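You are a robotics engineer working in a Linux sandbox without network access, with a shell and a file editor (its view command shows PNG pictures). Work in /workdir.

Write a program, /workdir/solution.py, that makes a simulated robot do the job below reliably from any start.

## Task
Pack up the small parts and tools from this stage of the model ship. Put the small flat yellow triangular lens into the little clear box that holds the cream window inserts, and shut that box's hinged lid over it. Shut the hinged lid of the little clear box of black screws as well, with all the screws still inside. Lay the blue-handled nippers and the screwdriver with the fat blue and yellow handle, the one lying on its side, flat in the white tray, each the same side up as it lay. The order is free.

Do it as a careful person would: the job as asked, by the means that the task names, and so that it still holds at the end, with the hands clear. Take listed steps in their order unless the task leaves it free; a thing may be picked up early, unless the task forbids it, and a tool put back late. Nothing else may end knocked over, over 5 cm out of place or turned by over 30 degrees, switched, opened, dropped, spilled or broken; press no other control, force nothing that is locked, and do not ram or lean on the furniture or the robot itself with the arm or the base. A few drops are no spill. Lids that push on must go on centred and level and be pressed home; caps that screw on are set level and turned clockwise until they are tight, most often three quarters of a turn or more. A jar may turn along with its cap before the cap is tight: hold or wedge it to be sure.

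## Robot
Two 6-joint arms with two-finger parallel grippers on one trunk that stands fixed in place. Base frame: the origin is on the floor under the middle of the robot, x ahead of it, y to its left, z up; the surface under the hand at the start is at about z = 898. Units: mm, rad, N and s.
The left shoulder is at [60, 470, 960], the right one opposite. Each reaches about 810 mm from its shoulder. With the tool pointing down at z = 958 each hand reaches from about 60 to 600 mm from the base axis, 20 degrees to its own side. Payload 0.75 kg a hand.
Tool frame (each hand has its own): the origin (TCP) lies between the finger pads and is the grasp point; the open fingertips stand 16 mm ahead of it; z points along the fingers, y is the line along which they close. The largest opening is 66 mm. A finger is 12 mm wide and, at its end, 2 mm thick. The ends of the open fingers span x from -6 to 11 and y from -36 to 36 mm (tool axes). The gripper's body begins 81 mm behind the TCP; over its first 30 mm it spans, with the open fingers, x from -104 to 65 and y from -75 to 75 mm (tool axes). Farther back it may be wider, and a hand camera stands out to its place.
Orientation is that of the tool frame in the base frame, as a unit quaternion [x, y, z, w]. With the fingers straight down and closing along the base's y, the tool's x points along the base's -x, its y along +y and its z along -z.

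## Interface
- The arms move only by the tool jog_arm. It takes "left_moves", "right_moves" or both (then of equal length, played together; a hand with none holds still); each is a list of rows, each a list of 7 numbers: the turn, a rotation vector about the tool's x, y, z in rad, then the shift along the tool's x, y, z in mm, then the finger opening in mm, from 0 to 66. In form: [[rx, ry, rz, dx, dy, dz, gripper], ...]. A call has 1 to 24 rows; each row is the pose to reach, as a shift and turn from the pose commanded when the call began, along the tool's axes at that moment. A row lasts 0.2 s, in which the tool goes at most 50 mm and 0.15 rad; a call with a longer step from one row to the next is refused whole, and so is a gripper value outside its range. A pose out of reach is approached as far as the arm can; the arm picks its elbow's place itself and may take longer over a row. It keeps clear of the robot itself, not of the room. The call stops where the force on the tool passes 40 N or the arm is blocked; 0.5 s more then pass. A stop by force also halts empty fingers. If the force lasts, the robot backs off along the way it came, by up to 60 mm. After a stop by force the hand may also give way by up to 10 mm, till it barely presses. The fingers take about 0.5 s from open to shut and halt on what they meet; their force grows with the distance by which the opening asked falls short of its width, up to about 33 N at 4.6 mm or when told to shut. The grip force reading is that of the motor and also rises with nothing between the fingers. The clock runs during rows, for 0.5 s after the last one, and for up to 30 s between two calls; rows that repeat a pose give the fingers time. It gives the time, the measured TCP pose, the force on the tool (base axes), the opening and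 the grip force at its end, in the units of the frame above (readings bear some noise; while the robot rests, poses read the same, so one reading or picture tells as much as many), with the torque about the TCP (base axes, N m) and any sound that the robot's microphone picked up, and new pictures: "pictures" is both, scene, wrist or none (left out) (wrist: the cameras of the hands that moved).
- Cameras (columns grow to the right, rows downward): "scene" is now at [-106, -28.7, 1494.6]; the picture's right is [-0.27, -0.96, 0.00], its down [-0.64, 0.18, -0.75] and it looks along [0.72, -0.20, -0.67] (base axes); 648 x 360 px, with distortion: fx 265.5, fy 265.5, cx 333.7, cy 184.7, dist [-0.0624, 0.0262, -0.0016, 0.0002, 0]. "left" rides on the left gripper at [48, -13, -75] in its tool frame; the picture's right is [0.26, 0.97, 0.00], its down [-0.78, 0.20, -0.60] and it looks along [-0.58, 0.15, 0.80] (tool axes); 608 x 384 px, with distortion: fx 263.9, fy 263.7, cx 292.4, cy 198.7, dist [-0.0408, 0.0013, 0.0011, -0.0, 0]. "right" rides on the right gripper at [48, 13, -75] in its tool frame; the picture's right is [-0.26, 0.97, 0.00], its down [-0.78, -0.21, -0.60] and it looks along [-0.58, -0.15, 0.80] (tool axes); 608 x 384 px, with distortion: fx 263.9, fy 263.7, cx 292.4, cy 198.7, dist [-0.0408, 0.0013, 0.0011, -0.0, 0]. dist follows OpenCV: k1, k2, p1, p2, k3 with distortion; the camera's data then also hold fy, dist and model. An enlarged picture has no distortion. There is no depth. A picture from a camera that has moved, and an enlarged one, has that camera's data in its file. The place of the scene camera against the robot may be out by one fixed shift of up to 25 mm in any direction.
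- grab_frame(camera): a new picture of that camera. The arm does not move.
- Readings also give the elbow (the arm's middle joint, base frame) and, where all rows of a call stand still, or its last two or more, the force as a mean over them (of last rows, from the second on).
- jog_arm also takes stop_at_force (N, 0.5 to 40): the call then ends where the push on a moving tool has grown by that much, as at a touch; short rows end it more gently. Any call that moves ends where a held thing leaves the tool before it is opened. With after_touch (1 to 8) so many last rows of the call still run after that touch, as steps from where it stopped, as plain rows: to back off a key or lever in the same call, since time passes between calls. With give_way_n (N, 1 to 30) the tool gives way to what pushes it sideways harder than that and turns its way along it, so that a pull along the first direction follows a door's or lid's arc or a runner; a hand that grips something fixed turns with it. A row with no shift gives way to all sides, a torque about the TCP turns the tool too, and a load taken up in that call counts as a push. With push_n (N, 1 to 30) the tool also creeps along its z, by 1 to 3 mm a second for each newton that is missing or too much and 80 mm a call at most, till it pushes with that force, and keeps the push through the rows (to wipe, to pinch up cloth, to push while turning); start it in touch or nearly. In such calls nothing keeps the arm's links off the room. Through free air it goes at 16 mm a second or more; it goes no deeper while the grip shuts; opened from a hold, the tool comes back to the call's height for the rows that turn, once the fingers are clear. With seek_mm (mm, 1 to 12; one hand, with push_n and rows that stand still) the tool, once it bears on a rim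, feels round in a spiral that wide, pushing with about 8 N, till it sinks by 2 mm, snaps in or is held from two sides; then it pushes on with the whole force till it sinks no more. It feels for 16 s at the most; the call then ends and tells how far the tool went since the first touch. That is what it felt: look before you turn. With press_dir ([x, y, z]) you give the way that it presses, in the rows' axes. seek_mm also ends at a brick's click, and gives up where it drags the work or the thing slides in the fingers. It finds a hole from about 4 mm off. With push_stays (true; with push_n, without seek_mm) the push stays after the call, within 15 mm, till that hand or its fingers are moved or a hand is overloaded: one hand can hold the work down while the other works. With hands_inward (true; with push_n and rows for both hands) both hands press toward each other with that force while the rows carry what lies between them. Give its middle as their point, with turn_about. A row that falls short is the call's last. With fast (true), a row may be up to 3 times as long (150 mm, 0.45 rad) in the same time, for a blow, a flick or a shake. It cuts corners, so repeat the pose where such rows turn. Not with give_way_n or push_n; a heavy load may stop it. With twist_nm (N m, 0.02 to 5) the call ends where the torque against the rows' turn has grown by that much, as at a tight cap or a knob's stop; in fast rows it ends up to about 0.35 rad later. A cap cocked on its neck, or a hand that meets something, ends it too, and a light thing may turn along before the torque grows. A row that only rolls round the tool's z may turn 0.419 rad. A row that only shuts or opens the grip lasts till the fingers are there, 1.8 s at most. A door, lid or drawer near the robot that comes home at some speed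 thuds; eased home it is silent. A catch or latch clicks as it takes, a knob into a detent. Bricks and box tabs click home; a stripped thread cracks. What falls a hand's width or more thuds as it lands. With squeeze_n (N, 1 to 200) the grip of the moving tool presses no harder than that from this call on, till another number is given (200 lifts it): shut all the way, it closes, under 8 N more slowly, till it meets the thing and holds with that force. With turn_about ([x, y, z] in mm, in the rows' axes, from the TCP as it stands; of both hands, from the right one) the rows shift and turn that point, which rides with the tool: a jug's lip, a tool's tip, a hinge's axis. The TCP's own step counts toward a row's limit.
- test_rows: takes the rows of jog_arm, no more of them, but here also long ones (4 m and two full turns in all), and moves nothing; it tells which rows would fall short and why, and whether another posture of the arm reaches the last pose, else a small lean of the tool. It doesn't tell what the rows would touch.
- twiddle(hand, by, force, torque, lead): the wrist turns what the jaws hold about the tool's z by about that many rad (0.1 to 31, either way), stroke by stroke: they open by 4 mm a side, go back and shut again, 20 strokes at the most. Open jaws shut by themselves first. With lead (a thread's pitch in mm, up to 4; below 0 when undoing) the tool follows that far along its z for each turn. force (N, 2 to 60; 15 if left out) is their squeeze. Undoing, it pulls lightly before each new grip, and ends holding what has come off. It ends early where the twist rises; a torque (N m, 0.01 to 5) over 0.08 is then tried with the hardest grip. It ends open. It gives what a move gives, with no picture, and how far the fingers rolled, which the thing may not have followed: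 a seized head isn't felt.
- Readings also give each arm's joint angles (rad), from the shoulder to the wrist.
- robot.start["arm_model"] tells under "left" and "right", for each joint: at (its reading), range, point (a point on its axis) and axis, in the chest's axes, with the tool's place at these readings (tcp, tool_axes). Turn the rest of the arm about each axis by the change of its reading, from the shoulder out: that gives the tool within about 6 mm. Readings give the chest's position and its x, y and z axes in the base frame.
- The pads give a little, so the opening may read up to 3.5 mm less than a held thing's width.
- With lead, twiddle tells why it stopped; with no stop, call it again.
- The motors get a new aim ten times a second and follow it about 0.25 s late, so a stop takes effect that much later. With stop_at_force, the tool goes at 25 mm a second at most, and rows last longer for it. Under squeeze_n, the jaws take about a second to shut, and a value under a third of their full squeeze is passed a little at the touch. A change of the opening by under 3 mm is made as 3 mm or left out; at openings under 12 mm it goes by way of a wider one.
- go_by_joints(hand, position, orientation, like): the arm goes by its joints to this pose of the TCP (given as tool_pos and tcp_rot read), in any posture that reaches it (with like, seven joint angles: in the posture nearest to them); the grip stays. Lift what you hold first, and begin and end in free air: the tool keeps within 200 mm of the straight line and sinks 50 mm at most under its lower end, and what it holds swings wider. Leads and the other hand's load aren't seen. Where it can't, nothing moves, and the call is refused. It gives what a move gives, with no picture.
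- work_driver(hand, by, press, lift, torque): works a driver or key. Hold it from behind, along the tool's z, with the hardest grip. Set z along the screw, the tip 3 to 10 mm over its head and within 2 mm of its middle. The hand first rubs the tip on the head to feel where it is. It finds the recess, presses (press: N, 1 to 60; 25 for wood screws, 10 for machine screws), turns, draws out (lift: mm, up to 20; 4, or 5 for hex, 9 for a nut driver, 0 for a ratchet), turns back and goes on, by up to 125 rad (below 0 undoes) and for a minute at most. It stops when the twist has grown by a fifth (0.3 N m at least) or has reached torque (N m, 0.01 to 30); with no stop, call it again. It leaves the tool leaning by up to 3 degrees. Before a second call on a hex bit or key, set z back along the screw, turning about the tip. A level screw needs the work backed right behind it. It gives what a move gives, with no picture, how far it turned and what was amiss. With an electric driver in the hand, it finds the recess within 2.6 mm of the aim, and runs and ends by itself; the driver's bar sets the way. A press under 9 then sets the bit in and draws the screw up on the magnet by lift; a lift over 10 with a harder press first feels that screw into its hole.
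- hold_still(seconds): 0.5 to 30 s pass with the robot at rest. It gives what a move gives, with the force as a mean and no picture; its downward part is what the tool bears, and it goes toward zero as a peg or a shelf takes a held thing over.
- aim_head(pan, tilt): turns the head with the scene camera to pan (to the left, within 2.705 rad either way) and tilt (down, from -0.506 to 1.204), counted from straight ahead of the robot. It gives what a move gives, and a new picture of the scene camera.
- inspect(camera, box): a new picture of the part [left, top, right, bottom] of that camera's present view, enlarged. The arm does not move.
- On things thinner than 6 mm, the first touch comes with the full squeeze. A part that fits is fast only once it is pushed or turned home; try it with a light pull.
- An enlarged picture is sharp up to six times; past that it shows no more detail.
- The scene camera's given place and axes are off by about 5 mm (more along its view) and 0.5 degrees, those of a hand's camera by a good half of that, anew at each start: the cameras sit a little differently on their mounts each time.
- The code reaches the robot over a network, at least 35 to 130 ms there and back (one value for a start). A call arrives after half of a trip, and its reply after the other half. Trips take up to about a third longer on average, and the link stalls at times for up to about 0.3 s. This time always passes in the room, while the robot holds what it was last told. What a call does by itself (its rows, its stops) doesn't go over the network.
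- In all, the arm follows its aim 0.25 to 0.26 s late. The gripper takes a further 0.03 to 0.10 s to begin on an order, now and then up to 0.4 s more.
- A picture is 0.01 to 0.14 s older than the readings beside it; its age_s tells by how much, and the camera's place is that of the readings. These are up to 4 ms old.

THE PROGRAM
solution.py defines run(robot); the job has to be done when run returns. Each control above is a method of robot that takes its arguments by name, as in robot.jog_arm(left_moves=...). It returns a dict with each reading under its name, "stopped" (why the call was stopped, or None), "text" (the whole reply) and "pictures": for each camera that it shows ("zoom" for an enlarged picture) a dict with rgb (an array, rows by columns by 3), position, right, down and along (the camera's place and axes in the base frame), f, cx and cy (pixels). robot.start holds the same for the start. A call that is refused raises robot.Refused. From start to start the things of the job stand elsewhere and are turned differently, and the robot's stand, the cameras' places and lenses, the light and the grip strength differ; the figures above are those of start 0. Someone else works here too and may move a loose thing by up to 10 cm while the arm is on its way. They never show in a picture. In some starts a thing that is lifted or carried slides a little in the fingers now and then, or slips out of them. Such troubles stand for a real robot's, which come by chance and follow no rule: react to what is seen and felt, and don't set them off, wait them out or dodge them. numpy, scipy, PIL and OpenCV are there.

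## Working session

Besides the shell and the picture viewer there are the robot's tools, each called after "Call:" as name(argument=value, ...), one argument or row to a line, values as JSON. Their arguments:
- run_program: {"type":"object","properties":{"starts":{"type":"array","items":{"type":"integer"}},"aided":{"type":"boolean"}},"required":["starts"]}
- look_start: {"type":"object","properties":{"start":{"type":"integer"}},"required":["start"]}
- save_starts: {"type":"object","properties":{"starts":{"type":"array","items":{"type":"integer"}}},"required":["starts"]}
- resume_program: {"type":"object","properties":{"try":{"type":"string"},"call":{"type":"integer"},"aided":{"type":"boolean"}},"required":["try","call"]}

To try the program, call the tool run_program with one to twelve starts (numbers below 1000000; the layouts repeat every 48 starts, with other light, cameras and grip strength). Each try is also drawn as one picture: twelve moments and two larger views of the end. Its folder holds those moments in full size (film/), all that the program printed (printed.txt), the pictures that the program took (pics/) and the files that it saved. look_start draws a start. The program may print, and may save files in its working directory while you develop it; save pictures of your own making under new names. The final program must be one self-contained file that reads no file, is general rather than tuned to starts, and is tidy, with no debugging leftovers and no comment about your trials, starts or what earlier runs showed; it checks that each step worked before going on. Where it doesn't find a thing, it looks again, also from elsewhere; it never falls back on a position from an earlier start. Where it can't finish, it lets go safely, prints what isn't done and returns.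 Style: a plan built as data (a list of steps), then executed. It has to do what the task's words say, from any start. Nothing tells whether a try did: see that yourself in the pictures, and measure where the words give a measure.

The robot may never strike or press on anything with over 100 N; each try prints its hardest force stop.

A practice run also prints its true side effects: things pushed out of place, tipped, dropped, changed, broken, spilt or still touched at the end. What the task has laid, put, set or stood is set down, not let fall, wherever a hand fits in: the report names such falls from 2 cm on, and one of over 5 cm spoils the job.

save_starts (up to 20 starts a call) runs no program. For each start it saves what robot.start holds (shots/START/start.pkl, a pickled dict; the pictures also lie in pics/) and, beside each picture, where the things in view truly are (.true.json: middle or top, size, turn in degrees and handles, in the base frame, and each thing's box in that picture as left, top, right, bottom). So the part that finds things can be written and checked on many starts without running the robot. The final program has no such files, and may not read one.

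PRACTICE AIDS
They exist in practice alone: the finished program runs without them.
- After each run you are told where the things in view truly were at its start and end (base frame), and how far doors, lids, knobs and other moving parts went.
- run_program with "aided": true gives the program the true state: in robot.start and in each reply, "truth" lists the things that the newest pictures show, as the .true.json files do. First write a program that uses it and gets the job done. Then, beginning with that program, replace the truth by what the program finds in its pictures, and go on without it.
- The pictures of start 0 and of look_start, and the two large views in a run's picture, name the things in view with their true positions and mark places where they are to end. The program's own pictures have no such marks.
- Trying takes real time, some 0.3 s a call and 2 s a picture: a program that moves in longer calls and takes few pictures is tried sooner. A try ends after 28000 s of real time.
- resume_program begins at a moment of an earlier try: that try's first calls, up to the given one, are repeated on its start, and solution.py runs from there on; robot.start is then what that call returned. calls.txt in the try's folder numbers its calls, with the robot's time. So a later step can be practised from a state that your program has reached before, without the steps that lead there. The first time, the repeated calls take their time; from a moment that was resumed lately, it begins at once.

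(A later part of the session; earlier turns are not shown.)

```bash
cd /workdir && ls && wc -l src/*.py
```

```text
build.sh
build_drop.sh
build_drop2.sh
dev.py
ed.py
exp
lag.pkl
last.sh
mont.py
pics
rep.py
runs
shots
solution.py
src
src_011
src_012
src_013
src_017
start0
summ.py
t1.py
t10.py
t11.py
t12.py
t13.py
t14.py
t15.py
t16.py
t17.py
t18.py
t19.py
t2.py
t20.py
t21.py
t22.py
t23.py
t24.py
t25.py
t26.py
t27.py
t3.py
t30.py
t31.py
t32.py
t33.py
t34.py
t35.py
t36.py
t4.py
t5.py
t6.py
t7.py
t8.py
t9.py
v
  175 src/a_geom.py
  132 src/b_map.py
  226 src/c_arm.py
   51 src/d_cal.py
  123 src/e_shapes.py
  156 src/f_see.py
  213 src/g_things.py
  178 src/h_cell.py
   71 src/i_lids.py
  368 src/j_carry.py
   61 src/k_plan.py
 1754 total
```

```bash
cd /workdir && cat src/j_carry.py
```

```text
# ---------------------------------------------------------------- moving a thing

CARRY = 32.0                                # things are carried low: so high is their underside
PLAY = 12.0                                 # the fingers open by so much more than a thing is wide
IN_HAND = np.array([2, 0.3, 0.5, 0.02, 0.1, 0.02])      # how readily a thing shifts and turns between the pads
Pick = collections.namedtuple("Pick", "arm grasp flip lean roll")


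def gripping(thing, pick):
    """The tool's pose for that pick. Leaning fingers reach lowest with one corner, which goes to a thin thing."""
    grasp = pick.grasp
    axes = tool_axes(grasp.closing + pick.flip, pick.lean, pick.roll * np.cos(pick.flip))
    corner = np.clip(pick.lean / 0.4, -1, 1) * 3.2 * (grasp.depth < 2)
    pose = Pose(grasp.point - axes @ (TIP + [corner, 0, 0]), axes)
    lowest = pose([finger_sections(grasp.width + PLAY, side)[0] for side in (1, -1)])[..., 2].min()
    depth = min(grasp.depth + abs(pick.roll) * grasp.width, grasp.point[2])
    return thing.pose @ pose.shifted(axes[:, 2] * (grasp.point[2] - depth - lowest) / axes[2, 2])


class Load:
    """A thing in a hand. hold is its pose in the tool's frame, as if level; seen is that pose with any droop."""

    def __init__(self, thing, pick, tool):
        self.thing, self.arm, self.grasp = thing, pick.arm, pick.grasp
        self.opening = self.grasp.width + PLAY - 3
        hold = tool.inv() @ thing.pose
        self.gripped = self.hold = self.seen = hold.shifted([0, -hold(self.grasp.point)[1], 0])

    @property
    def held(self):
        return self.grasp.width - 5 < self.arm.width < self.grasp.width + 3

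    @property
    def skin(self):
        return self.seen(self.thing.shape.skin)

    def lifted(self, pose):
        """The tool's pose, raised till the thing is at the height for carrying."""
        return pose.shifted(UP * (BENCH + CARRY - pose(self.skin)[:, 2].min()))

    def gap(self, pose, obstacles):
        """How near the hand or the thing comes to the obstacles."""
        return min(room(pose, self.opening, obstacles),
                   obstacles.query(pose(self.skin[::3]), distance_upper_bound=15)[0].min())

    def examine(self, cell):
        """Makes sure that it is still held, and sees how; gives the picture, in which it hides what is behind it."""
        view = cell.look(self.arm)
        if not self.held:
            raise Trouble(f"the {self.thing.name} slipped out of the fingers")
        shape, tool = self.thing.shape, self.arm.tool
        pivot = Pose(self.grasp.point, about("z", self.grasp.closing - np.pi / 2))
        slides = [Pose([x, 0, 0], about("y", droop)) for x, droop in ((0, 0), (6, 0), (-6, 0), (0, 0.2), (0, -0.2))]
        starts = [self.gripped @ pivot @ slide @ pivot.inv() for slide in slides] + [self.seen]
        fits = [fit(shape, tool @ start, [view], IN_HAND, (4.0, 2.5, 1.5), pivot) for start in starts]
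        scores = np.array([support(shape, pose, [view]) for pose in fits])
        scores[0] += 0.05
        if scores.max() > 0.6:
            self.seen = tool.inv() @ fits[scores.argmax()]
            axes = self.hold.R @ about("z", (self.hold.inv() @ self.seen).yaw)
            self.hold = Pose(self.seen(self.grasp.point) - axes @ self.grasp.point, axes)
        view.hide([(tool @ self.seen)(points) for _, points in shape.parts])
        self.score = scores.max()
        return view


def route(load, start, end, obstacles):
    """A level way between two poses, straight or round an open lid, that turns about the upright: (cost, poses)."""
    spin = np.arctan2(end.R[1, 1], end.R[0, 1]) - np.arctan2(start.R[1, 1], start.R[0, 1])
    side = np.cross(UP, end.p - start.p) / (np.linalg.norm((end.p - start.p)[:2]) + 1e-6)

    def way(spin, via):
        tilt = rotvec((about("z", spin) @ start.R).T @ end.R)
        line = along([start.p, *via, end.p], 20)
        steps = np.linspace(0, 1, max(len(line), int(abs(spin) / 0.25) + 2))
        places = np.array([np.interp(steps, np.linspace(0, 1, len(line)), axis) for axis in line.T]).T
        return [Pose(p, about("z", t * spin) @ start.R @ turn(t * tilt)) for t, p in zip(steps, places)]

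    def further(poses):
        strain = load.arm.strain(poses)
        return strain if strain == np.inf else strain + crowding(min(load.gap(pose, obstacles) for pose in poses[1:]))
    vias = [[]] + [[end.p + 75 * heading(a)] for a in np.arange(8) * np.pi / 4]
    vias += [[start.p + 90 * side * s, end.p + 90 * side * s] for s in (1, -1)]
    vias += [[start.p + UP * (OVER - CARRY), end.p + UP * (OVER - CARRY)]]
    options = [(abs(angle) + 8 * len(via) + 60 * any(p[2] > start.p[2] + 40 for p in via), way(angle, via))
               for angle in (wrap(spin), wrap(spin) - np.copysign(2 * np.pi, wrap(spin))) for via in vias]
    return cheapest(options, further)


def awkwardness(arm, pose):
    """The strain on the arm in going down to the pose."""
    return np.inf if arm.strain([pose]) == np.inf else arm.strain([hover(pose), pose, pose.shifted(CARRY * UP)])


def tightness(pose, opening, obstacles):
    """The cost of what is near the hand as it goes down to the pose."""
    return crowding(min(room(each, opening, obstacles) for each in (pose, hover(pose, 30), hover(pose, 60))))


def plan_place(load, start, places, obstacles):
    """The best of the places for the load: (cost, (the tool's pose there, the way to it))."""
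    ways = {}

    def further(pose):
        cost = tightness(pose, load.opening, obstacles)
        if cost < np.inf:
            trip, ways[pose] = route(load, load.lifted(start), load.lifted(pose), obstacles)
            return cost + trip
        return cost
    options = [(cost + awkwardness(load.arm, pose), pose) for cost, pose in places(load.hold)]
    cost, pose = cheapest(best_few(options, 25), further)
    return cost, (pose, ways.get(pose))


def picks_of(arm, thing):
    """All picks, with what they cost anywhere: best are upright fingers, the camera over the bulk of the thing."""
    for grasp, flip, lean, (cost, roll) in itertools.product(thing.grasps(), (0, np.pi), LEANS, thing.rolls()):
        pick = Pick(arm, grasp, flip, lean, roll)
        blind = gripping(thing, pick).inv()(thing.skin.mean(0))[0] < -5
        yield cost + grasp.cost + thing.LEAN_COST * np.degrees(abs(lean)) + 6 * blind, pick


def plan_pick(cell, thing, places):
    """The pick from which one of the places is reached best: (cost, pick)."""
    obstacles = cell.obstacles(thing)

    def at_thing(pick):
        pose = gripping(thing, pick)
        cost = awkwardness(pick.arm, pose)
        return cost if cost == np.inf else cost + tightness(pose, pick.grasp.width + PLAY, obstacles)

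    def onward(pick):
        pose = gripping(thing, pick)
        return plan_place(Load(thing, pick, pose), pose, places, obstacles)[0]
    options = [best_few([(cost + at_thing(pick), pick) for cost, pick in picks_of(arm, thing)], 16) for arm in cell.arms]
    return cheapest(sum(options, []), onward)


def take(cell, thing, pick):
    """Looks twice on the way down, then grips the thing and lifts it."""
    arm, pose = pick.arm, gripping(thing, pick)
    cell.bring(arm, hover(pose))
    for height in (thing.skin[:, 2].max() - BENCH + 14, None):
        cell.glance(arm, thing)
        picks = [pick._replace(grasp=grasp, flip=flip) for grasp in thing.grasps() for flip in (0, np.pi)
                 if grasp.cost == pick.grasp.cost]
        pick = min(picks, key=lambda each: np.linalg.norm(pose.to(gripping(thing, each)) * MM), default=pick)
        pose = gripping(thing, pick)
        if not thing.grippable or room(pose, pick.grasp.width + PLAY, cell.obstacles(thing)) < 1.5:
            raise Awkward(f"the fingers can't get hold of the {thing.name}")
        if height:
            arm.opening = pick.grasp.width + PLAY
            arm.go([hover(pose, height + 12), hover(pose, height)], speed=80, within=1.5)
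    lowest = pose([finger_sections(arm.opening, side)[0] for side in (1, -1)])[..., 2].min()
    if lowest > BENCH + cell.floor(pose(TIP)) + 2.5:
        arm.go([pose], speed=40, within=1.2)
    else:
        arm.go([hover(pose, pose(TIP)[2] - BENCH + 5)], speed=40, within=0.8)
        arm.set_down(pose)
    arm.grip(0.0, squeeze_n=thing.SQUEEZE)
    arm.send([arm.command] * 4)
    load = Load(thing, pick, arm.tool)
    if not load.held:
        raise Trouble(f"the fingers missed the {thing.name}")
    cell.load = load
    arm.go([arm.tool.shifted(5 * UP), load.lifted(pose)], speed=50)


def deliver(cell, places, *holders):
    """Carries the load to the best of the places, looks at what is to hold it, and sets it down."""
    load = cell.load
    arm, thing = load.arm, load.thing

    def corrected(pose):
        view = load.examine(cell)
        for holder in holders:
            cell.glance(arm, holder, view=view)
        return min((each for _, each in places(load.hold)), key=lambda each: np.linalg.norm(pose.to(each) * MM))
    load.examine(cell)
    _, (pose, way) = plan_place(load, arm.tool, places, cell.obstacles(thing))
    if not pose:
        raise Trouble(f"there is no way to the place for the {thing.name}")
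    arm.go(way, speed=100, within=4)
    pose = corrected(pose)
    arm.go([load.lifted(pose), pose.shifted(12 * UP)], speed=50, within=2)
    pose = corrected(pose)
    arm.go([pose.shifted(5 * UP)], speed=40, within=1.2)
    arm.set_down(pose, bear=False)
    release(cell)


def release(cell):
    """On the bare bench the fingers open wider for the screwdriver, which rolls off if they brush it."""
    load, cell.load = cell.load, None
    arm, thing = load.arm, load.thing
    arm.grip(load.opening + PLAY * (thing is cell.driver and not cell.floor(arm.tool(TIP))))
    thing.pose = thing.laid(arm.tool @ load.hold, cell.floor)
    arm.follow([arm.tool.shifted(6 * UP), hover(arm.tool.shifted(6 * UP), 45)], speed=50)


def free_places(cell, thing):
    """Poses for the thing on the bare bench, clear of the other things: (cost, pose)."""
    skin, others = thing.shape.skin[::9], cKDTree(cell.obstacles(thing).data[:, :2])
    near, far = cell.strip
    for x, y, yaw in itertools.product(np.arange(near, far, 30), range(-180, 181, 30), CLOSINGS[::2]):
        target = lying(x, y, yaw) @ Pose(-skin.mean(0) * [1, 1, 0])
        points = target(skin)[:, :2]
        gap = others.query(points, distance_upper_bound=35)[0].min()
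        if near < points[:, 0].min() and points[:, 0].max() < far and gap > 15:
            yield max(35 - gap, 0), target


def by_target(targets):
    return lambda hold: [(cost, target @ hold.inv()) for cost, target in targets]


def halfway(cell, thing, places):
    """Places on the bench, each at the cost of taking the thing on from there to one of the given places."""
    onward, obstacles = [], cell.obstacles(thing)
    for arm in cell.arms:
        for cost, pick in best_few(picks_of(arm, thing), 60):
            hold = gripping(thing, pick).inv() @ thing.pose
            ends = best_few([(extra + awkwardness(arm, pose), pose) for extra, pose in best_few(places(hold), 150)], 25)
            cost += cheapest(ends, lambda pose: tightness(pose, pick.grasp.width + PLAY, obstacles))[0]
            onward.append((cost, (arm, hold)))
    targets = [(cost + cheapest(onward, lambda way: awkwardness(way[0], target @ way[1].inv()))[0], target)
               for cost, target in free_places(cell, thing)]
    return by_target(best_few(targets, 400))


def let_go(cell):
    """Ends a step that went wrong: sets down what is held, on the free bench if it can, and frees the fingers."""
    load, arm = cell.load, cell.working
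    if load and load.held:
        try:
            arm.follow([load.lifted(arm.tool)], speed=50)
            spare = [(cost + np.linalg.norm(arm.tool.p - pose.p) / 5, pose) for cost, pose in free_places(cell, load.thing)]
            deliver(cell, by_target([(0.0, load.thing.pose)] + best_few(spare, 100)))
        except Trouble:
            lowest = arm.tool(load.skin)[:, 2].min() - BENCH
            arm.follow([arm.tool.shifted(-UP * lowest * load.held)], speed=25, stop_at_force=15)
            if cell.load:
                release(cell)
    elif arm and 0 < arm.width < 50:
        arm.grip(arm.width + 8)
    cell.load = None


def shove(cell, thing, distance=32.0):
    """Pushes the thing into the open with the shut fingertips; a lens on its edge falls over."""
    obstacles, skin = cell.obstacles(thing), thing.skin
    middle = at_height(skin.mean(0), cell.floor(skin.mean(0)))
    options = []
    for bearing in CLOSINGS:
        way = heading(bearing)
        gaps = [obstacles.query(skin + t * distance * way)[0].min() for t in (0, 0.25, 0.5, 0.75, 1)]
        behind = ((middle - skin) @ way)[np.abs(np.cross(way, skin - middle)[:, 2]) < 8].max(initial=0)
        if min(gaps) < min(gaps[0], 3) - 0.5 or not cell.strip[0] + 20 < middle[0] + distance * way[0] < cell.strip[1]:
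            continue
        for arm, quarter, lean in itertools.product(cell.arms, range(4), (0, 0.3, 0.6)):
            axes = tool_axes(bearing + quarter * np.pi / 2, lean)
            stroke = [tips_at(middle + t * way + 5 * lean * UP, axes) for t in np.linspace(-14, distance, 4) - behind]
            cost = max(35 - gaps[-1], 0) + 40 * lean + 10 * (quarter % 2) + 5 * (arm is not cell.working)
            options.append((cost + arm.strain([hover(stroke[0])] + stroke), (arm, stroke)))
    _, choice = cheapest(options, lambda choice: max(tightness(pose, 0, obstacles) for pose in choice[1]))
    if not choice:
        raise Trouble(f"no hand gets at the {thing.name}")
    arm, stroke = choice
    cell.bring(arm, hover(stroke[0]))
    cell.look(arm)
    arm.grip(0.0)
    arm.go([stroke[0].shifted(5 * UP)], speed=60, within=1.5)
    ground = arm.set_down(stroke[0])
    arm.follow([stroke[-1].shifted((ground - 1) * UP)], speed=25)
    arm.follow([arm.tool.shifted(10 * UP)], speed=50)


def carry(cell, thing, places, holders):
    """Takes the thing to one of the places or, where that is too awkward, to a place from which it is easier."""
    cost, pick = plan_pick(cell, thing, places)
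    if cost > 110:
        between = halfway(cell, thing, places)
        in_two, first = plan_pick(cell, thing, between)
        if in_two + 40 < cost:
            pick, places, holders = first, between, ()
    if not pick:
        raise Awkward(f"no hand can take the {thing.name} from where it lies")
    take(cell, thing, pick)
    deliver(cell, places, *holders)


def put(cell, thing, places, *holders):
    """A thing that can't be gripped is looked at from above and, if that is no help, shoved."""
    with contextlib.suppress(Awkward):
        return carry(cell, thing, places, holders)
    if cell.peer(thing.skin.mean(0)[:2]):
        cell.glance(cell.working, thing)
    try:
        carry(cell, thing, places, holders)
    except Awkward as trouble:
        print(trouble)
        shove(cell, thing)


# ---------------------------------------------------------------- where the things go

def put_lens(cell):
    box = cell.window_box

    def places(hold):
        for lean, closing, front in itertools.product(LEANS[::2], CLOSINGS, (2, 7)):
            pose = tips_at(box.pose([0, -front, 0]), tool_axes(closing, lean))
            lowest = pose(np.vstack([hold(cell.lens.shape.skin), [[-1, 0, 16], [8.7, 0, 16]]]))[:, 2].min()
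            tilt = np.degrees(np.arccos(np.clip((pose @ hold).R[2, 2], -1, 1)))
            yield tilt + 0.3 * np.degrees(abs(lean)) + front, pose.shifted(UP * (BENCH + INSERTS + 1.5 - lowest))
    put(cell, cell.lens, places, box)


def in_box(cell):
    lens, box = cell.lens, cell.window_box
    if box.clicked or {lens, box} & set(cell.missing):
        return box.clicked                  # the lid is shut only over the lens
    return np.abs(box.pose.inv()(lens.pose.p)[:2]).max() < box.case.half - 3


def put_nippers(cell):
    def places(hold):
        for yaw in (0, np.pi):
            yield 0.0, cell.tray.pose @ Pose(TRAY_FLOOR * UP, about("z", yaw)) @ Pose([-43, 0, 0]) @ hold.inv()
    put(cell, cell.nippers, places, cell.tray)


def roll_driver(cell):
    """If it has rolled, it is set down on the free bench with the hand rolled the other way."""
    driver = cell.driver
    spots = best_few([(cost + np.linalg.norm(driver.pose.to(pose) * MM) / 10, pose)
                      for cost, pose in free_places(cell, driver)], 150)

    def places(hold):
        roll = np.arctan2(hold.R[2, 1], -hold.R[2, 2])
        back = driver.AXIS @ Pose(R=turn([-2 * roll, 0, 0])) @ driver.AXIS.inv()
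        return [(cost, spot @ back @ hold.inv()) for cost, spot in spots]
    put(cell, driver, places)


def put_driver(cell):
    """It goes between the handles of the nippers, with its shaft over their jaws."""
    def places(hold):
        for slant in (0.11, -0.11):
            yield 0.0, cell.nippers.pose @ Pose([76, 0, 0], about("z", np.pi + slant)) @ Pose([28, 0, 0]) @ hold.inv()
    put(cell, cell.driver, places, cell.tray, cell.nippers)


def in_tray(cell, thing):
    if {thing, cell.tray} & set(cell.missing):
        return False
    skin = cell.tray.pose.inv()(thing.skin)
    return thing.level and np.all(np.abs(skin[:, :2]) < (80, 60)) and skin[:, 2].min() < TRAY_FLOOR + 5


def driver_in_tray(cell):
    """It has to lie on the floor of the tray, not on the nippers."""
    if not in_tray(cell, cell.driver):
        return False
    handle = cell.driver.pose(along([(-60, 0, 0), (0, 0, 0)], 3))
    return cKDTree(cell.nippers.skin[:, :2]).query(handle[:, :2])[0].min() > 6
```

```bash
cd /workdir && cat src/a_geom.py src/b_map.py src/c_arm.py
```

```text
import collections
import contextlib
import copy
import functools
import itertools

import cv2
import numpy as np
from scipy import ndimage
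from scipy.optimize import least_squares
from scipy.spatial import cKDTree
from scipy.spatial.transform import Rotation

BENCH = 897.0                               # height of the bench top
UP = np.array([0.0, 0.0, 1.0])
MM = np.array([1, 1, 1, 40, 40, 40])        # weighs a shift and a turn alike


# ---------------------------------------------------------------- geometry

def turn(vector):
    return Rotation.from_rotvec(vector).as_matrix()


def rotvec(matrix):
    return Rotation.from_matrix(matrix).as_rotvec()


def heading(angle):
    return np.array([np.cos(angle), np.sin(angle), 0.0])


def wrap(angle, period=2 * np.pi):
    return (angle + period / 2) % period - period / 2


def at_height(xy, height):
    """The point over xy, so many mm above the bench."""
    return np.array([xy[0], xy[1], BENCH + height])


class Pose:
    """A frame: its origin p and its axes, the columns of R."""

    def __init__(self, p=(0, 0, 0), R=np.eye(3)):
        self.p, self.R = np.array(p, float), np.array(R, float)

    def __matmul__(self, other):
        return Pose(self.p + self.R @ other.p, self.R @ other.R)

    def __call__(self, points):
        return np.asarray(points, float) @ self.R.T + self.p

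    def inv(self):
        return Pose(-self.R.T @ self.p, self.R.T)

    def shifted(self, by):
        return Pose(self.p + by, self.R)

    def nudged(self, step):
        """Shifted by step[:3] and turned about its origin by step[3:]."""
        return Pose(self.p + step[:3], turn(step[3:6]) @ self.R)

    def to(self, other):
        """The step that nudges this pose into the other."""
        return np.r_[other.p - self.p, rotvec(other.R @ self.R.T)]

    @property
    def yaw(self):
        return np.arctan2(self.R[1, 0], self.R[0, 0])


def lying(x, y, yaw):
    """The frame of a thing on the bench."""
    return Pose([x, y, BENCH], turn(UP * yaw))


class View:
    """A picture with the camera that took it."""

    def __init__(self, picture):
        self.rgb = picture["rgb"]
        axes = np.array([picture[k] for k in ("right", "down", "along")], float).T
        self.pose = Pose(picture["position"], Rotation.from_matrix(axes).as_matrix())
        self.f = np.array([picture["f"], picture.get("fy", picture["f"])])
        self.centre = np.array([picture["cx"], picture["cy"]])
        self.dist = np.array(picture.get("dist", np.zeros(5)), float)
        self.size = np.array(self.rgb.shape[1::-1])
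        self.clear = np.ones(self.rgb.shape[:2], np.uint8)      # 0 where the fingers are

    def posed(self, pose):
        view = copy.copy(self)
        view.pose = pose
        return view

    def project(self, points):
        c = (np.asarray(points, float) - self.pose.p) @ self.pose.R
        depth = np.maximum(c[..., 2], 1e-2)
        x, y = c[..., 0] / depth, c[..., 1] / depth
        k1, k2, p1, p2, k3 = self.dist
        r2 = np.minimum(x * x + y * y, 3.0)
        gain = 1 + r2 * (k1 + r2 * (k2 + r2 * k3))
        u = x * gain + 2 * p1 * x * y + p2 * (r2 + 2 * x * x)
        v = y * gain + 2 * p2 * x * y + p1 * (r2 + 2 * y * y)
        return np.clip(np.stack([u, v], -1) * self.f + self.centre, -2e4, 2e4)

    def rays(self, pixels):
        """Directions of the pixels, in the camera's axes."""
        K = np.array([[self.f[0], 0, self.centre[0]], [0, self.f[1], self.centre[1]], [0, 0, 1]])
        xy = cv2.undistortPoints(np.asarray(pixels, float).reshape(-1, 1, 2), K, self.dist)[:, 0]
        return np.c_[xy, np.ones(len(xy))]

    def on_level(self, pixels, height=0.0):
        return hit(self.pose, self.rays(pixels), height)

    def sample(self, image, points):
        """The image's values at points in space; 0 outside the picture."""
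        uv = self.project(points).astype(np.float32)
        flat = uv.reshape(1, -1, 2) if uv.ndim == 2 else uv
        out = cv2.remap(image, flat[..., 0], flat[..., 1], cv2.INTER_LINEAR)
        return out[0] if uv.ndim == 2 else out

    def sees(self, points):
        return self.sample(self.clear.astype(np.float32), points) > 0.99

    def hide(self, bodies):
        """Marks what lies behind these convex bodies as not seen."""
        hidden = np.zeros_like(self.clear)
        for corners in bodies:
            cv2.fillConvexPoly(hidden, cv2.convexHull(self.project(corners).astype(np.int32)), 1)
        self.clear = self.clear * ~grow(hidden, 4)

    def layers(self):
        """How yellow, how blue and how light each pixel is."""
        red, green, blue = cv2.split(blur(self.rgb.astype(np.float32), 0.7))
        least = np.log(np.minimum(np.minimum(red, green), blue) + 20)
        dark = np.float32(min(np.percentile(least[self.clear > 0], 20), np.log(130)))
        return {"yellow": (np.minimum(red, green) - blue) / 100, "blue": (blue - red) / 100,
                "light": (least - dark) / (np.float32(np.log(265)) - dark)}


def hit(pose, rays, height=0.0):
    """Where rays from a camera meet the level so high above the bench."""
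    d = rays @ pose.R.T
    reach = (BENCH + height - pose.p[2]) / np.minimum(d[:, 2], -1e-3)
    return pose.p + d * reach[:, None]


class Grid:
    """A top view of the bench: rows run along x, columns along y."""

    def __init__(self, low, high, step):
        self.low, self.step = np.array(low[:2], float), step
        self.shape = tuple(np.maximum((np.array(high[:2]) - self.low) / step, 2).astype(int))

    def points(self, height=0.0):
        rows, cols = np.indices(self.shape)
        return np.stack([self.low[0] + rows * self.step, self.low[1] + cols * self.step,
                         np.full(self.shape, BENCH + height)], -1)

    def xy(self, cells):
        return self.low + np.asarray(cells, float) * self.step

    def cells(self, xy):
        return (np.asarray(xy, float)[..., :2] - self.low) / self.step


def blur(image, sigma):
    return cv2.GaussianBlur(image, (0, 0), sigma)


def grow(mask, radius):
    disc = cv2.getStructuringElement(cv2.MORPH_ELLIPSE, (2 * radius + 1,) * 2)
    return cv2.dilate(mask.astype(np.uint8), disc) > 0


# ---------------------------------------------------------------- where a hand camera truly is
# The arms' readings are degrees off. The mottled bench top, mapped by the scene camera,
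# tells the true pose of a hand camera in each picture.

AREA = ((130.0, -470.0), (690.0, 450.0))    # the part of the bench that is mapped


def bare_bench(view):
    """The picture's log brightness, and where it shows nothing with edges or colour."""
    rgb = view.rgb.astype(np.float32)
    grey = np.log(rgb.mean(2) + 12)
    smooth = blur(grey, 1.3)
    slope = np.hypot(cv2.Sobel(smooth, -1, 1, 0), cv2.Sobel(smooth, -1, 0, 1)) / 8
    soft = blur(rgb, 1.5) + 12
    busy = (slope > 0.04) | (soft.max(2) > 1.6 * soft.min(2)) | (soft.min(2) > 205)
    plain = ~grow(busy, 2) & (view.clear > 0)
    plain[:2] = plain[-2:] = plain[:, :2] = plain[:, -2:] = False
    return grey, plain.astype(np.float32)


def mottle(grey, plain, fine, wide):
    """The pattern between two sizes (in cells), taken from the plain cells alone."""
    def mean(image, sigma):
        return blur(image * plain, sigma) / (blur(plain, sigma) + 1e-4)
    band = mean(grey, fine) - mean(grey, wide)
    return (np.tanh(band / (2 * np.sqrt(mean(band * band, 2 * wide)) + 0.004)) * plain).astype(np.float32)


def top_view(view, layers, grid):
    fine = Grid(grid.low - grid.step / 4, grid.xy(grid.shape) + grid.step / 8, grid.step / 2)
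    both = view.sample(np.dstack([layers[0] * layers[1], layers[1]]), fine.points())
    both = cv2.resize(both[:2 * grid.shape[0], :2 * grid.shape[1]], grid.shape[::-1], interpolation=cv2.INTER_AREA)
    return both[..., 0] / (both[..., 1] + 1e-4), (both[..., 1] > 0.9).astype(np.float32)


class BenchMap:
    SCALES = {2.0: (1.0, 5.0), 1.0: (0.9, 5.0)}     # cell size: the band of the pattern

    def __init__(self, views):
        self.patterns = {}
        layers = [bare_bench(view) for view in views]
        for step, band in self.SCALES.items():
            grid = Grid(*AREA, step)
            total, count = np.zeros(grid.shape, np.float32), np.zeros(grid.shape, np.float32)
            for view, layer in zip(views, layers):
                grey, plain = top_view(view, layer, grid)
                total += mottle(grey, plain, *band)
                count += plain
            self.patterns[step] = total / np.maximum(count, 1)

    def matches(self, view, layers, step, half, search):
        """Rays of the view, and the points of the bench that patches about them show."""
        w, h = view.size
        rim = [(u, v) for u in np.linspace(0, w, 9) for v in np.linspace(0, h, 7)]
        far = 2.2 * (view.pose.p[2] - BENCH)
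        seen = np.clip(view.on_level(rim)[:, :2], view.pose.p[:2] - far, view.pose.p[:2] + far)
        whole = Grid(*AREA, step)
        first, last = (np.clip(whole.cells(c), 0, whole.shape).astype(int) for c in (seen.min(0), seen.max(0)))
        if min(last - first) < 2 * half + 2:
            return np.zeros((0, 3)), np.zeros((0, 3))
        grid = Grid(whole.xy(first), whole.xy(last), step)
        grey, plain = top_view(view, layers, grid)
        pattern = mottle(grey, plain, *self.SCALES[step])
        known = np.pad(self.patterns[step], search)
        stride = max(half // 2, int(np.sqrt(plain.sum() / 400)))
        places, shifts = [], []
        for i, j in itertools.product(*(range(0, n - 2 * half, stride) for n in grid.shape)):
            cut = np.s_[i:i + 2 * half + 1, j:j + 2 * half + 1]
            if plain[cut].mean() < 0.55:
                continue
            a, b = first + (i, j)
            window = known[a:a + 2 * (half + search) + 1, b:b + 2 * (half + search) + 1]
            score = cv2.matchTemplate(window, pattern[cut], cv2.TM_CCORR)
            power = cv2.matchTemplate(window * window, plain[cut], cv2.TM_CCORR)
            score /= np.sqrt((np.maximum(power, 0) + 0.02 * plain[cut].sum()) * (pattern[cut] ** 2).sum() + 1e-6)
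            r, c = np.unravel_index(score.argmax(), score.shape)
            if score[r, c] < 0.38 or not (0 < r < 2 * search and 0 < c < 2 * search):
                continue
            peak = [(lo - hi) / (2 * (lo + hi - 2 * top) - 1e-9)
                    for lo, top, hi in (score[r - 1:r + 2, c], score[r, c - 1:c + 2])]
            places.append(np.array([i, j]) + ndimage.center_of_mass(plain[cut]))
            shifts.append(np.array([r, c]) + peak - search)
        if not places:
            return np.zeros((0, 3)), np.zeros((0, 3))
        level = np.full(len(places), BENCH)
        rays = (np.c_[grid.xy(places), level] - view.pose.p) @ view.pose.R
        return rays / rays[:, 2:], np.c_[grid.xy(np.add(places, shifts)), level]

    def locate(self, view, doubt):
        """The view's true pose, the matches that bear it out and the covariance of the pose;
        None if it doesn't show enough of the bench. doubt: how far off it may be (mm, rad)."""
        layers, prior = bare_bench(view), view.pose
        spread = doubt[0] + doubt[1] * 1.5 * (prior.p[2] - BENCH)
        passes = [(2.0, 11, int(spread + 4), 3.0), (1.0, 12, 7, 1.0), (1.0, 10, 3, 0.5), (1.0, 10, 2, 0.4)]
        weights = 1 / np.repeat([doubt[0] + 80 * doubt[1], doubt[1]], 3)
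        pose = prior
        for number, (step, half, search, slack) in enumerate(passes):
            rays, points = self.matches(view.posed(pose), layers, step, half, search)
            if number == 0:
                keep = consensus(hit(pose, rays)[:, :2], points[:, :2], slack + 25 * doubt[1])
                if keep.sum() < 5:
                    continue
                rays, points = rays[keep], points[keep]
            if len(rays) < 5:
                return None

            def misfit(x):
                gaps = (hit(prior.nudged(x), rays) - points)[:, :2] / slack
                return np.r_[gaps.ravel(), x * weights]
            fit = least_squares(misfit, prior.to(pose), loss="cauchy", x_scale=1 / weights, max_nfev=25)
            pose = prior.nudged(fit.x)
        good = np.linalg.norm(hit(pose, rays) - points, axis=1) < 0.8
        if good.sum() < 12 or good.mean() < 0.55:
            return None
        return pose, rays[good], points[good], np.linalg.inv(fit.jac.T @ fit.jac)


def consensus(source, target, slack):
    """The largest set of matches that one modest affine map explains."""
    if len(source) < 5:
        return np.zeros(len(source), bool)
    picks = np.random.default_rng(0).integers(len(source), size=(3000, 3))
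    rows = np.c_[source - source.mean(0), np.ones(len(source))]
    picks = picks[np.abs(np.linalg.det(rows[picks])) > 200]
    maps = np.linalg.solve(rows[picks], (target - source)[picks])
    maps = maps[np.abs(maps[:, :2]).max((1, 2)) < 0.3]
    if not len(maps):
        return np.zeros(len(source), bool)
    agree = np.linalg.norm(rows @ maps - (target - source), axis=2) < slack
    return agree[agree.sum(1).argmax()]


# ---------------------------------------------------------------- the arms

class Trouble(Exception):
    """A step did not go as it should."""


class Awkward(Trouble):
    """A thing can't be gripped as it lies."""


def tool_axes(closing, lean=0.0, roll=0.0):
    """Fingers down, closing along the heading; leaning them moves their tips away from the camera's side."""
    return turn(UP * (closing - np.pi / 2)) @ turn([roll, 0, 0]) @ turn([0, np.pi - lean, 0])


def about(axis, angle):
    c, s = np.cos(angle), np.sin(angle)
    return np.array([[c, 0, s], [0, 1, 0], [-s, 0, c]] if axis == "y" else [[c, -s, 0], [s, c, 0], [0, 0, 1]])


class Arm:
    """Joints: turn, shoulder (from upright), elbow (from straight), forearm roll, wrist, spin.
    Its errors are joint offsets (6), sag (3), a shift of its foot (3) and the camera's seat (6)."""

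    LIMITS = np.array([[-2.9, 2.9], [-1.0, 1.39], [0.45, 2.8], [-1.5, 1.5], [0.35, 2.12], [-2.9, 2.9]])
    DOUBT = np.r_[0.04, 0.01, 0.01, 0.08, 0.05, 0.06, [0.006] * 3, 10, 10, 4, [2.5] * 3, [0.004] * 3]
    DRIFT = np.r_[[0.0004] * 6, [0] * 3, [0.15] * 3, [0] * 6]

    def __init__(self, robot, name):
        self.robot, self.name, self.side = robot, name, 1 if name == "left" else -1
        model = robot.start["arm_model"][name]
        joints = np.array([model["point"][i] for i in (1, 3, 5)] + [model["tcp"]])
        self.shoulder = joints[0] + robot.start["chest position"]
        self.links = np.linalg.norm(np.diff(joints, axis=0), axis=1)
        self.errors, self.cov = np.zeros(18), np.diag(self.DOUBT ** 2)
        self.opening, self.heard = 66.0, ""
        self.read(robot.start)
        self.mount = self.forward(self.q).inv() @ View(robot.start["pictures"][name]).pose
        self.command = self.q
        self.going = np.zeros(6)

    # -- kinematics

    def forward(self, q):
        base = about("z", q[0])
        upper, fore = base @ about("y", q[1]), base @ about("y", q[1] + q[2])
        hand = fore @ about("z", q[3]) @ about("y", q[4]) @ about("z", q[5])
        return Pose(self.shoulder + self.links @ [upper[:, 2], fore[:, 2], hand[:, 2]], hand)

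    def inverse(self, pose):
        upper, fore, hand = self.links
        x, y, z = pose.p - hand * pose.R[:, 2] - self.shoulder
        out, bearing = np.hypot(x, y), np.arctan2(y, x)
        elbow = np.arccos(np.clip((out ** 2 + z ** 2 - upper ** 2 - fore ** 2) / (2 * upper * fore), -1, 1))
        shoulder = np.arctan2(out, z) - np.arctan2(fore * np.sin(elbow), upper + fore * np.cos(elbow))
        W = (about("z", bearing) @ about("y", shoulder + elbow)).T @ pose.R
        return np.array([bearing, shoulder, elbow, np.arctan2(W[1, 2], W[0, 2]),
                         np.arccos(np.clip(W[2, 2], -1, 1)), np.arctan2(W[2, 1], -W[2, 0])])

    @staticmethod
    def offsets(q, errors):
        lever = np.sin([q[1], q[1] + q[2], q[1] + q[2] + q[4]])
        sag = errors[6:9] * [lever @ [0.55, 0.35, 0.1], lever @ [0, 0.75, 0.25], lever[2]]
        return errors[:6] + [0, sag[0], sag[1], 0, sag[2], 0]

    def tool_at(self, q, errors=None):
        errors = self.errors if errors is None else errors
        return self.forward(q + self.offsets(q, errors)).shifted(errors[9:12])

    def camera_at(self, q, errors=None):
        errors = self.errors if errors is None else errors
        return self.tool_at(q, errors) @ self.mount.nudged(errors[12:])

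    def joints_for(self, pose):
        """The readings at which the tool truly has this pose."""
        q = self.inverse(pose.shifted(-self.errors[9:12]))
        return q - self.offsets(q - self.errors[:6], self.errors)

    def margins(self, q):
        return np.minimum(q - self.LIMITS[:, 0], self.LIMITS[:, 1] - q)

    def strain(self, poses):
        """How awkward the poses are; a stretched arm is coarse and takes its own friction for a push."""
        q = np.array([self.joints_for(pose) for pose in poses])
        margins = self.margins(q).min(0)
        if margins.min() < 0 or np.abs(np.diff(q[:, 5])).max(initial=0) > 4:
            return np.inf
        return 200 * np.sum(np.maximum([0.3, 0.2, 0.45, 0.3, 0.25, 0.3] - margins, 0) ** 2)

    @property
    def tool(self):
        return self.tool_at(self.q)

    # -- readings

    def read(self, reply):
        self.reply = reply
        axes = Rotation.from_quat(reply[self.name + "_tcp_rot"]).as_matrix()
        self.q = self.inverse(Pose(reply[self.name + "_tool_pos"], axes))
        self.width = reply[self.name + "_gripper_width"]
        self.force = np.array(reply[self.name + "_force"])
        self.heard += str(reply.get("heard", ""))

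    def learn(self, camera, cov):
        """Kalman update of the errors from one true pose of the camera."""
        self.cov = self.cov + np.diag(self.DRIFT ** 2)
        guess = self.camera_at(self.q)
        H = np.array([guess.to(self.camera_at(self.q, self.errors + d)) / 1e-4 for d in 1e-4 * np.eye(18)]).T
        S = H @ self.cov @ H.T + 9 * cov + np.diag([0.1] * 3 + [0.0007] * 3) ** 2
        gain = self.cov @ H.T @ np.linalg.inv(S)
        self.errors = self.errors + gain @ guess.to(camera)
        self.cov = (np.eye(18) - gain @ H) @ self.cov

    # -- motion

    def send(self, commands, **options):
        """Plays joint commands, one a row; tells why it was stopped, if it was."""
        for first in range(0, len(commands), 20):
            part, back = commands[first:first + 20], self.forward(self.command).inv()
            steps = [back @ self.forward(q) for q in part]
            rows = [[*map(float, rotvec(s.R)), *map(float, s.p), float(self.opening)] for s in steps]
            self.read(self.robot.jog_arm(**{self.name + "_moves": rows}, **options))
            self.command = part[-1]
            if self.reply["stopped"]:
                self.command, self.going = self.q, np.zeros(6)
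                return self.reply["stopped"]
        return None

    @staticmethod
    def lag(q, going):
        """How far each joint stays behind its command, by weight and friction, going that way."""
        load = np.sin([q[1], q[1] + q[2], q[1] + q[2] + q[4]]) @ [0.55, 0.35, 0.1]
        weight = np.array([0, -0.004 - 0.028 * load, -0.007, 0, 0, 0])
        friction = np.array([0.003, 0.008 + 0.017 * load, 0.008, 0.003, 0.0045, 0.0035])
        return weight + going * friction

    def follow(self, poses, speed=150.0, **options):
        """Moves the tool through the poses along straight lines, leading each joint by its friction."""
        track, last = [], self.q
        for pose in poses:
            start, goal = self.tool_at(last), self.joints_for(pose)
            if self.margins(goal).min() < -0.15:
                raise Trouble(f"the {self.name} arm doesn't reach {np.round(pose.p)}")
            swing = np.abs(goal - last) @ [1, 0, 0, 1, 0, 1] + abs((goal - last) @ [0, 1, 1, 0, 1, 0])
            count = int(np.ceil(max(np.linalg.norm(pose.p - start.p) / min(0.2 * speed, 32), swing / 0.1, 1)))
            for t in np.arange(1, count + 1) / count:
                between = self.tool_at(last + t * (goal - last))
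                q = self.joints_for(Pose(start.p + t * (pose.p - start.p), between.R))
                track.append(q if q[2] > 0.2 else last + t * (goal - last))
            last = goal
        commands, at = [], self.q
        for q in track:
            moves = np.abs(q - at) > 0.0007
            self.going = np.where(moves, np.sign(q - at), self.going)
            at = np.where(moves, q, at)
            commands.append(q + self.lag(q, self.going))
        return self.send(self.spaced(commands), **options)

    def spaced(self, commands):
        """The commands, with more between them where a step is too long for one row."""
        rows, last = [], self.command
        for q in commands:
            step = self.forward(last).to(self.forward(q))
            count = int(max(np.linalg.norm(step[:3]) / 42, np.linalg.norm(step[3:]) / 0.125)) + 1
            rows += [last + (q - last) * (k + 1) / count for k in range(count)]
            last = q
        return rows

    def go(self, poses, speed=150.0, within=None):
        """Follows the poses through free air, then trims the joints till the tool is so near the last."""
        stopped = self.follow(poses, speed)
        for attempt in range(7):
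            off = self.tool.to(poses[-1])
            if stopped or np.linalg.norm(off[:3]) > 20:
                raise Trouble(f"the {self.name} hand was held up: {stopped or 'it stayed short'}")
            if within is None or np.linalg.norm(off * [1, 1, 0.7, 40, 40, 40]) < within * (1 + attempt / 8):
                return
            miss = self.joints_for(poses[-1]) - self.q
            going = np.sign(miss) * (np.abs(miss) > [0.0007, 0.001, 0.0013, 0.002, 0.002, 0.006])
            command = np.where(going * self.going > 0, self.command + miss,
                               self.q + miss * np.abs(going) + 0.95 * self.lag(self.q, going))
            self.going = going
            stopped = self.send(self.spaced([command]))

    def set_down(self, pose, bear=True):
        """Lowers the tool to the pose and, to bear, on till it touches; gives how much higher it has stayed."""
        for depth in np.arange(0.5, 5.6, 1.25):
            if self.follow([pose.shifted(-depth * UP)], speed=25):
                raise Trouble(f"the {self.name} hand met something on its way down")
            gap = self.tool.p[2] - pose.p[2]
            if (gap < 0.6 and gap + depth > 1.2) if bear else gap < 0.9 + depth / 2:
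                break
        return gap

    def rest(self, **options):
        """Lets the joints stand where they are, with no pull on them."""
        self.going = np.zeros(6)
        self.send(self.spaced([self.q + self.lag(self.q, self.going)]), **options)

    def grip(self, opening, **options):
        self.opening = opening
        self.send([self.command] * 3, **options)

    def jump(self, pose):
        """Goes by the joints, through free air; afterwards the command is known exactly, as it isn't after a stop."""
        q = self.joints_for(pose)
        goal = self.forward(q)
        self.read(self.robot.go_by_joints(hand=self.name, position=goal.p.tolist(),
                                          orientation=Rotation.from_matrix(goal.R).as_quat().tolist()))
        self.command, self.going = q, np.zeros(6)

    def view(self, box=None):
        """A picture of the hand's camera, or an enlarged part of it, posed as the arm's model has it."""
        if box is None:
            self.rest()
            self.send([self.command], pictures="wrist")
            view = View(self.reply["pictures"][self.name])
        else:
            view = View(self.robot.inspect(camera=self.name, box=box)["pictures"]["zoom"])
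        view.pose = self.camera_at(self.q)
        for side in (1, -1):
            sections = self.tool(finger_sections(self.width, side))
            view.hide(np.concatenate([sections[:-1], sections[1:]], axis=1))
        return view
```

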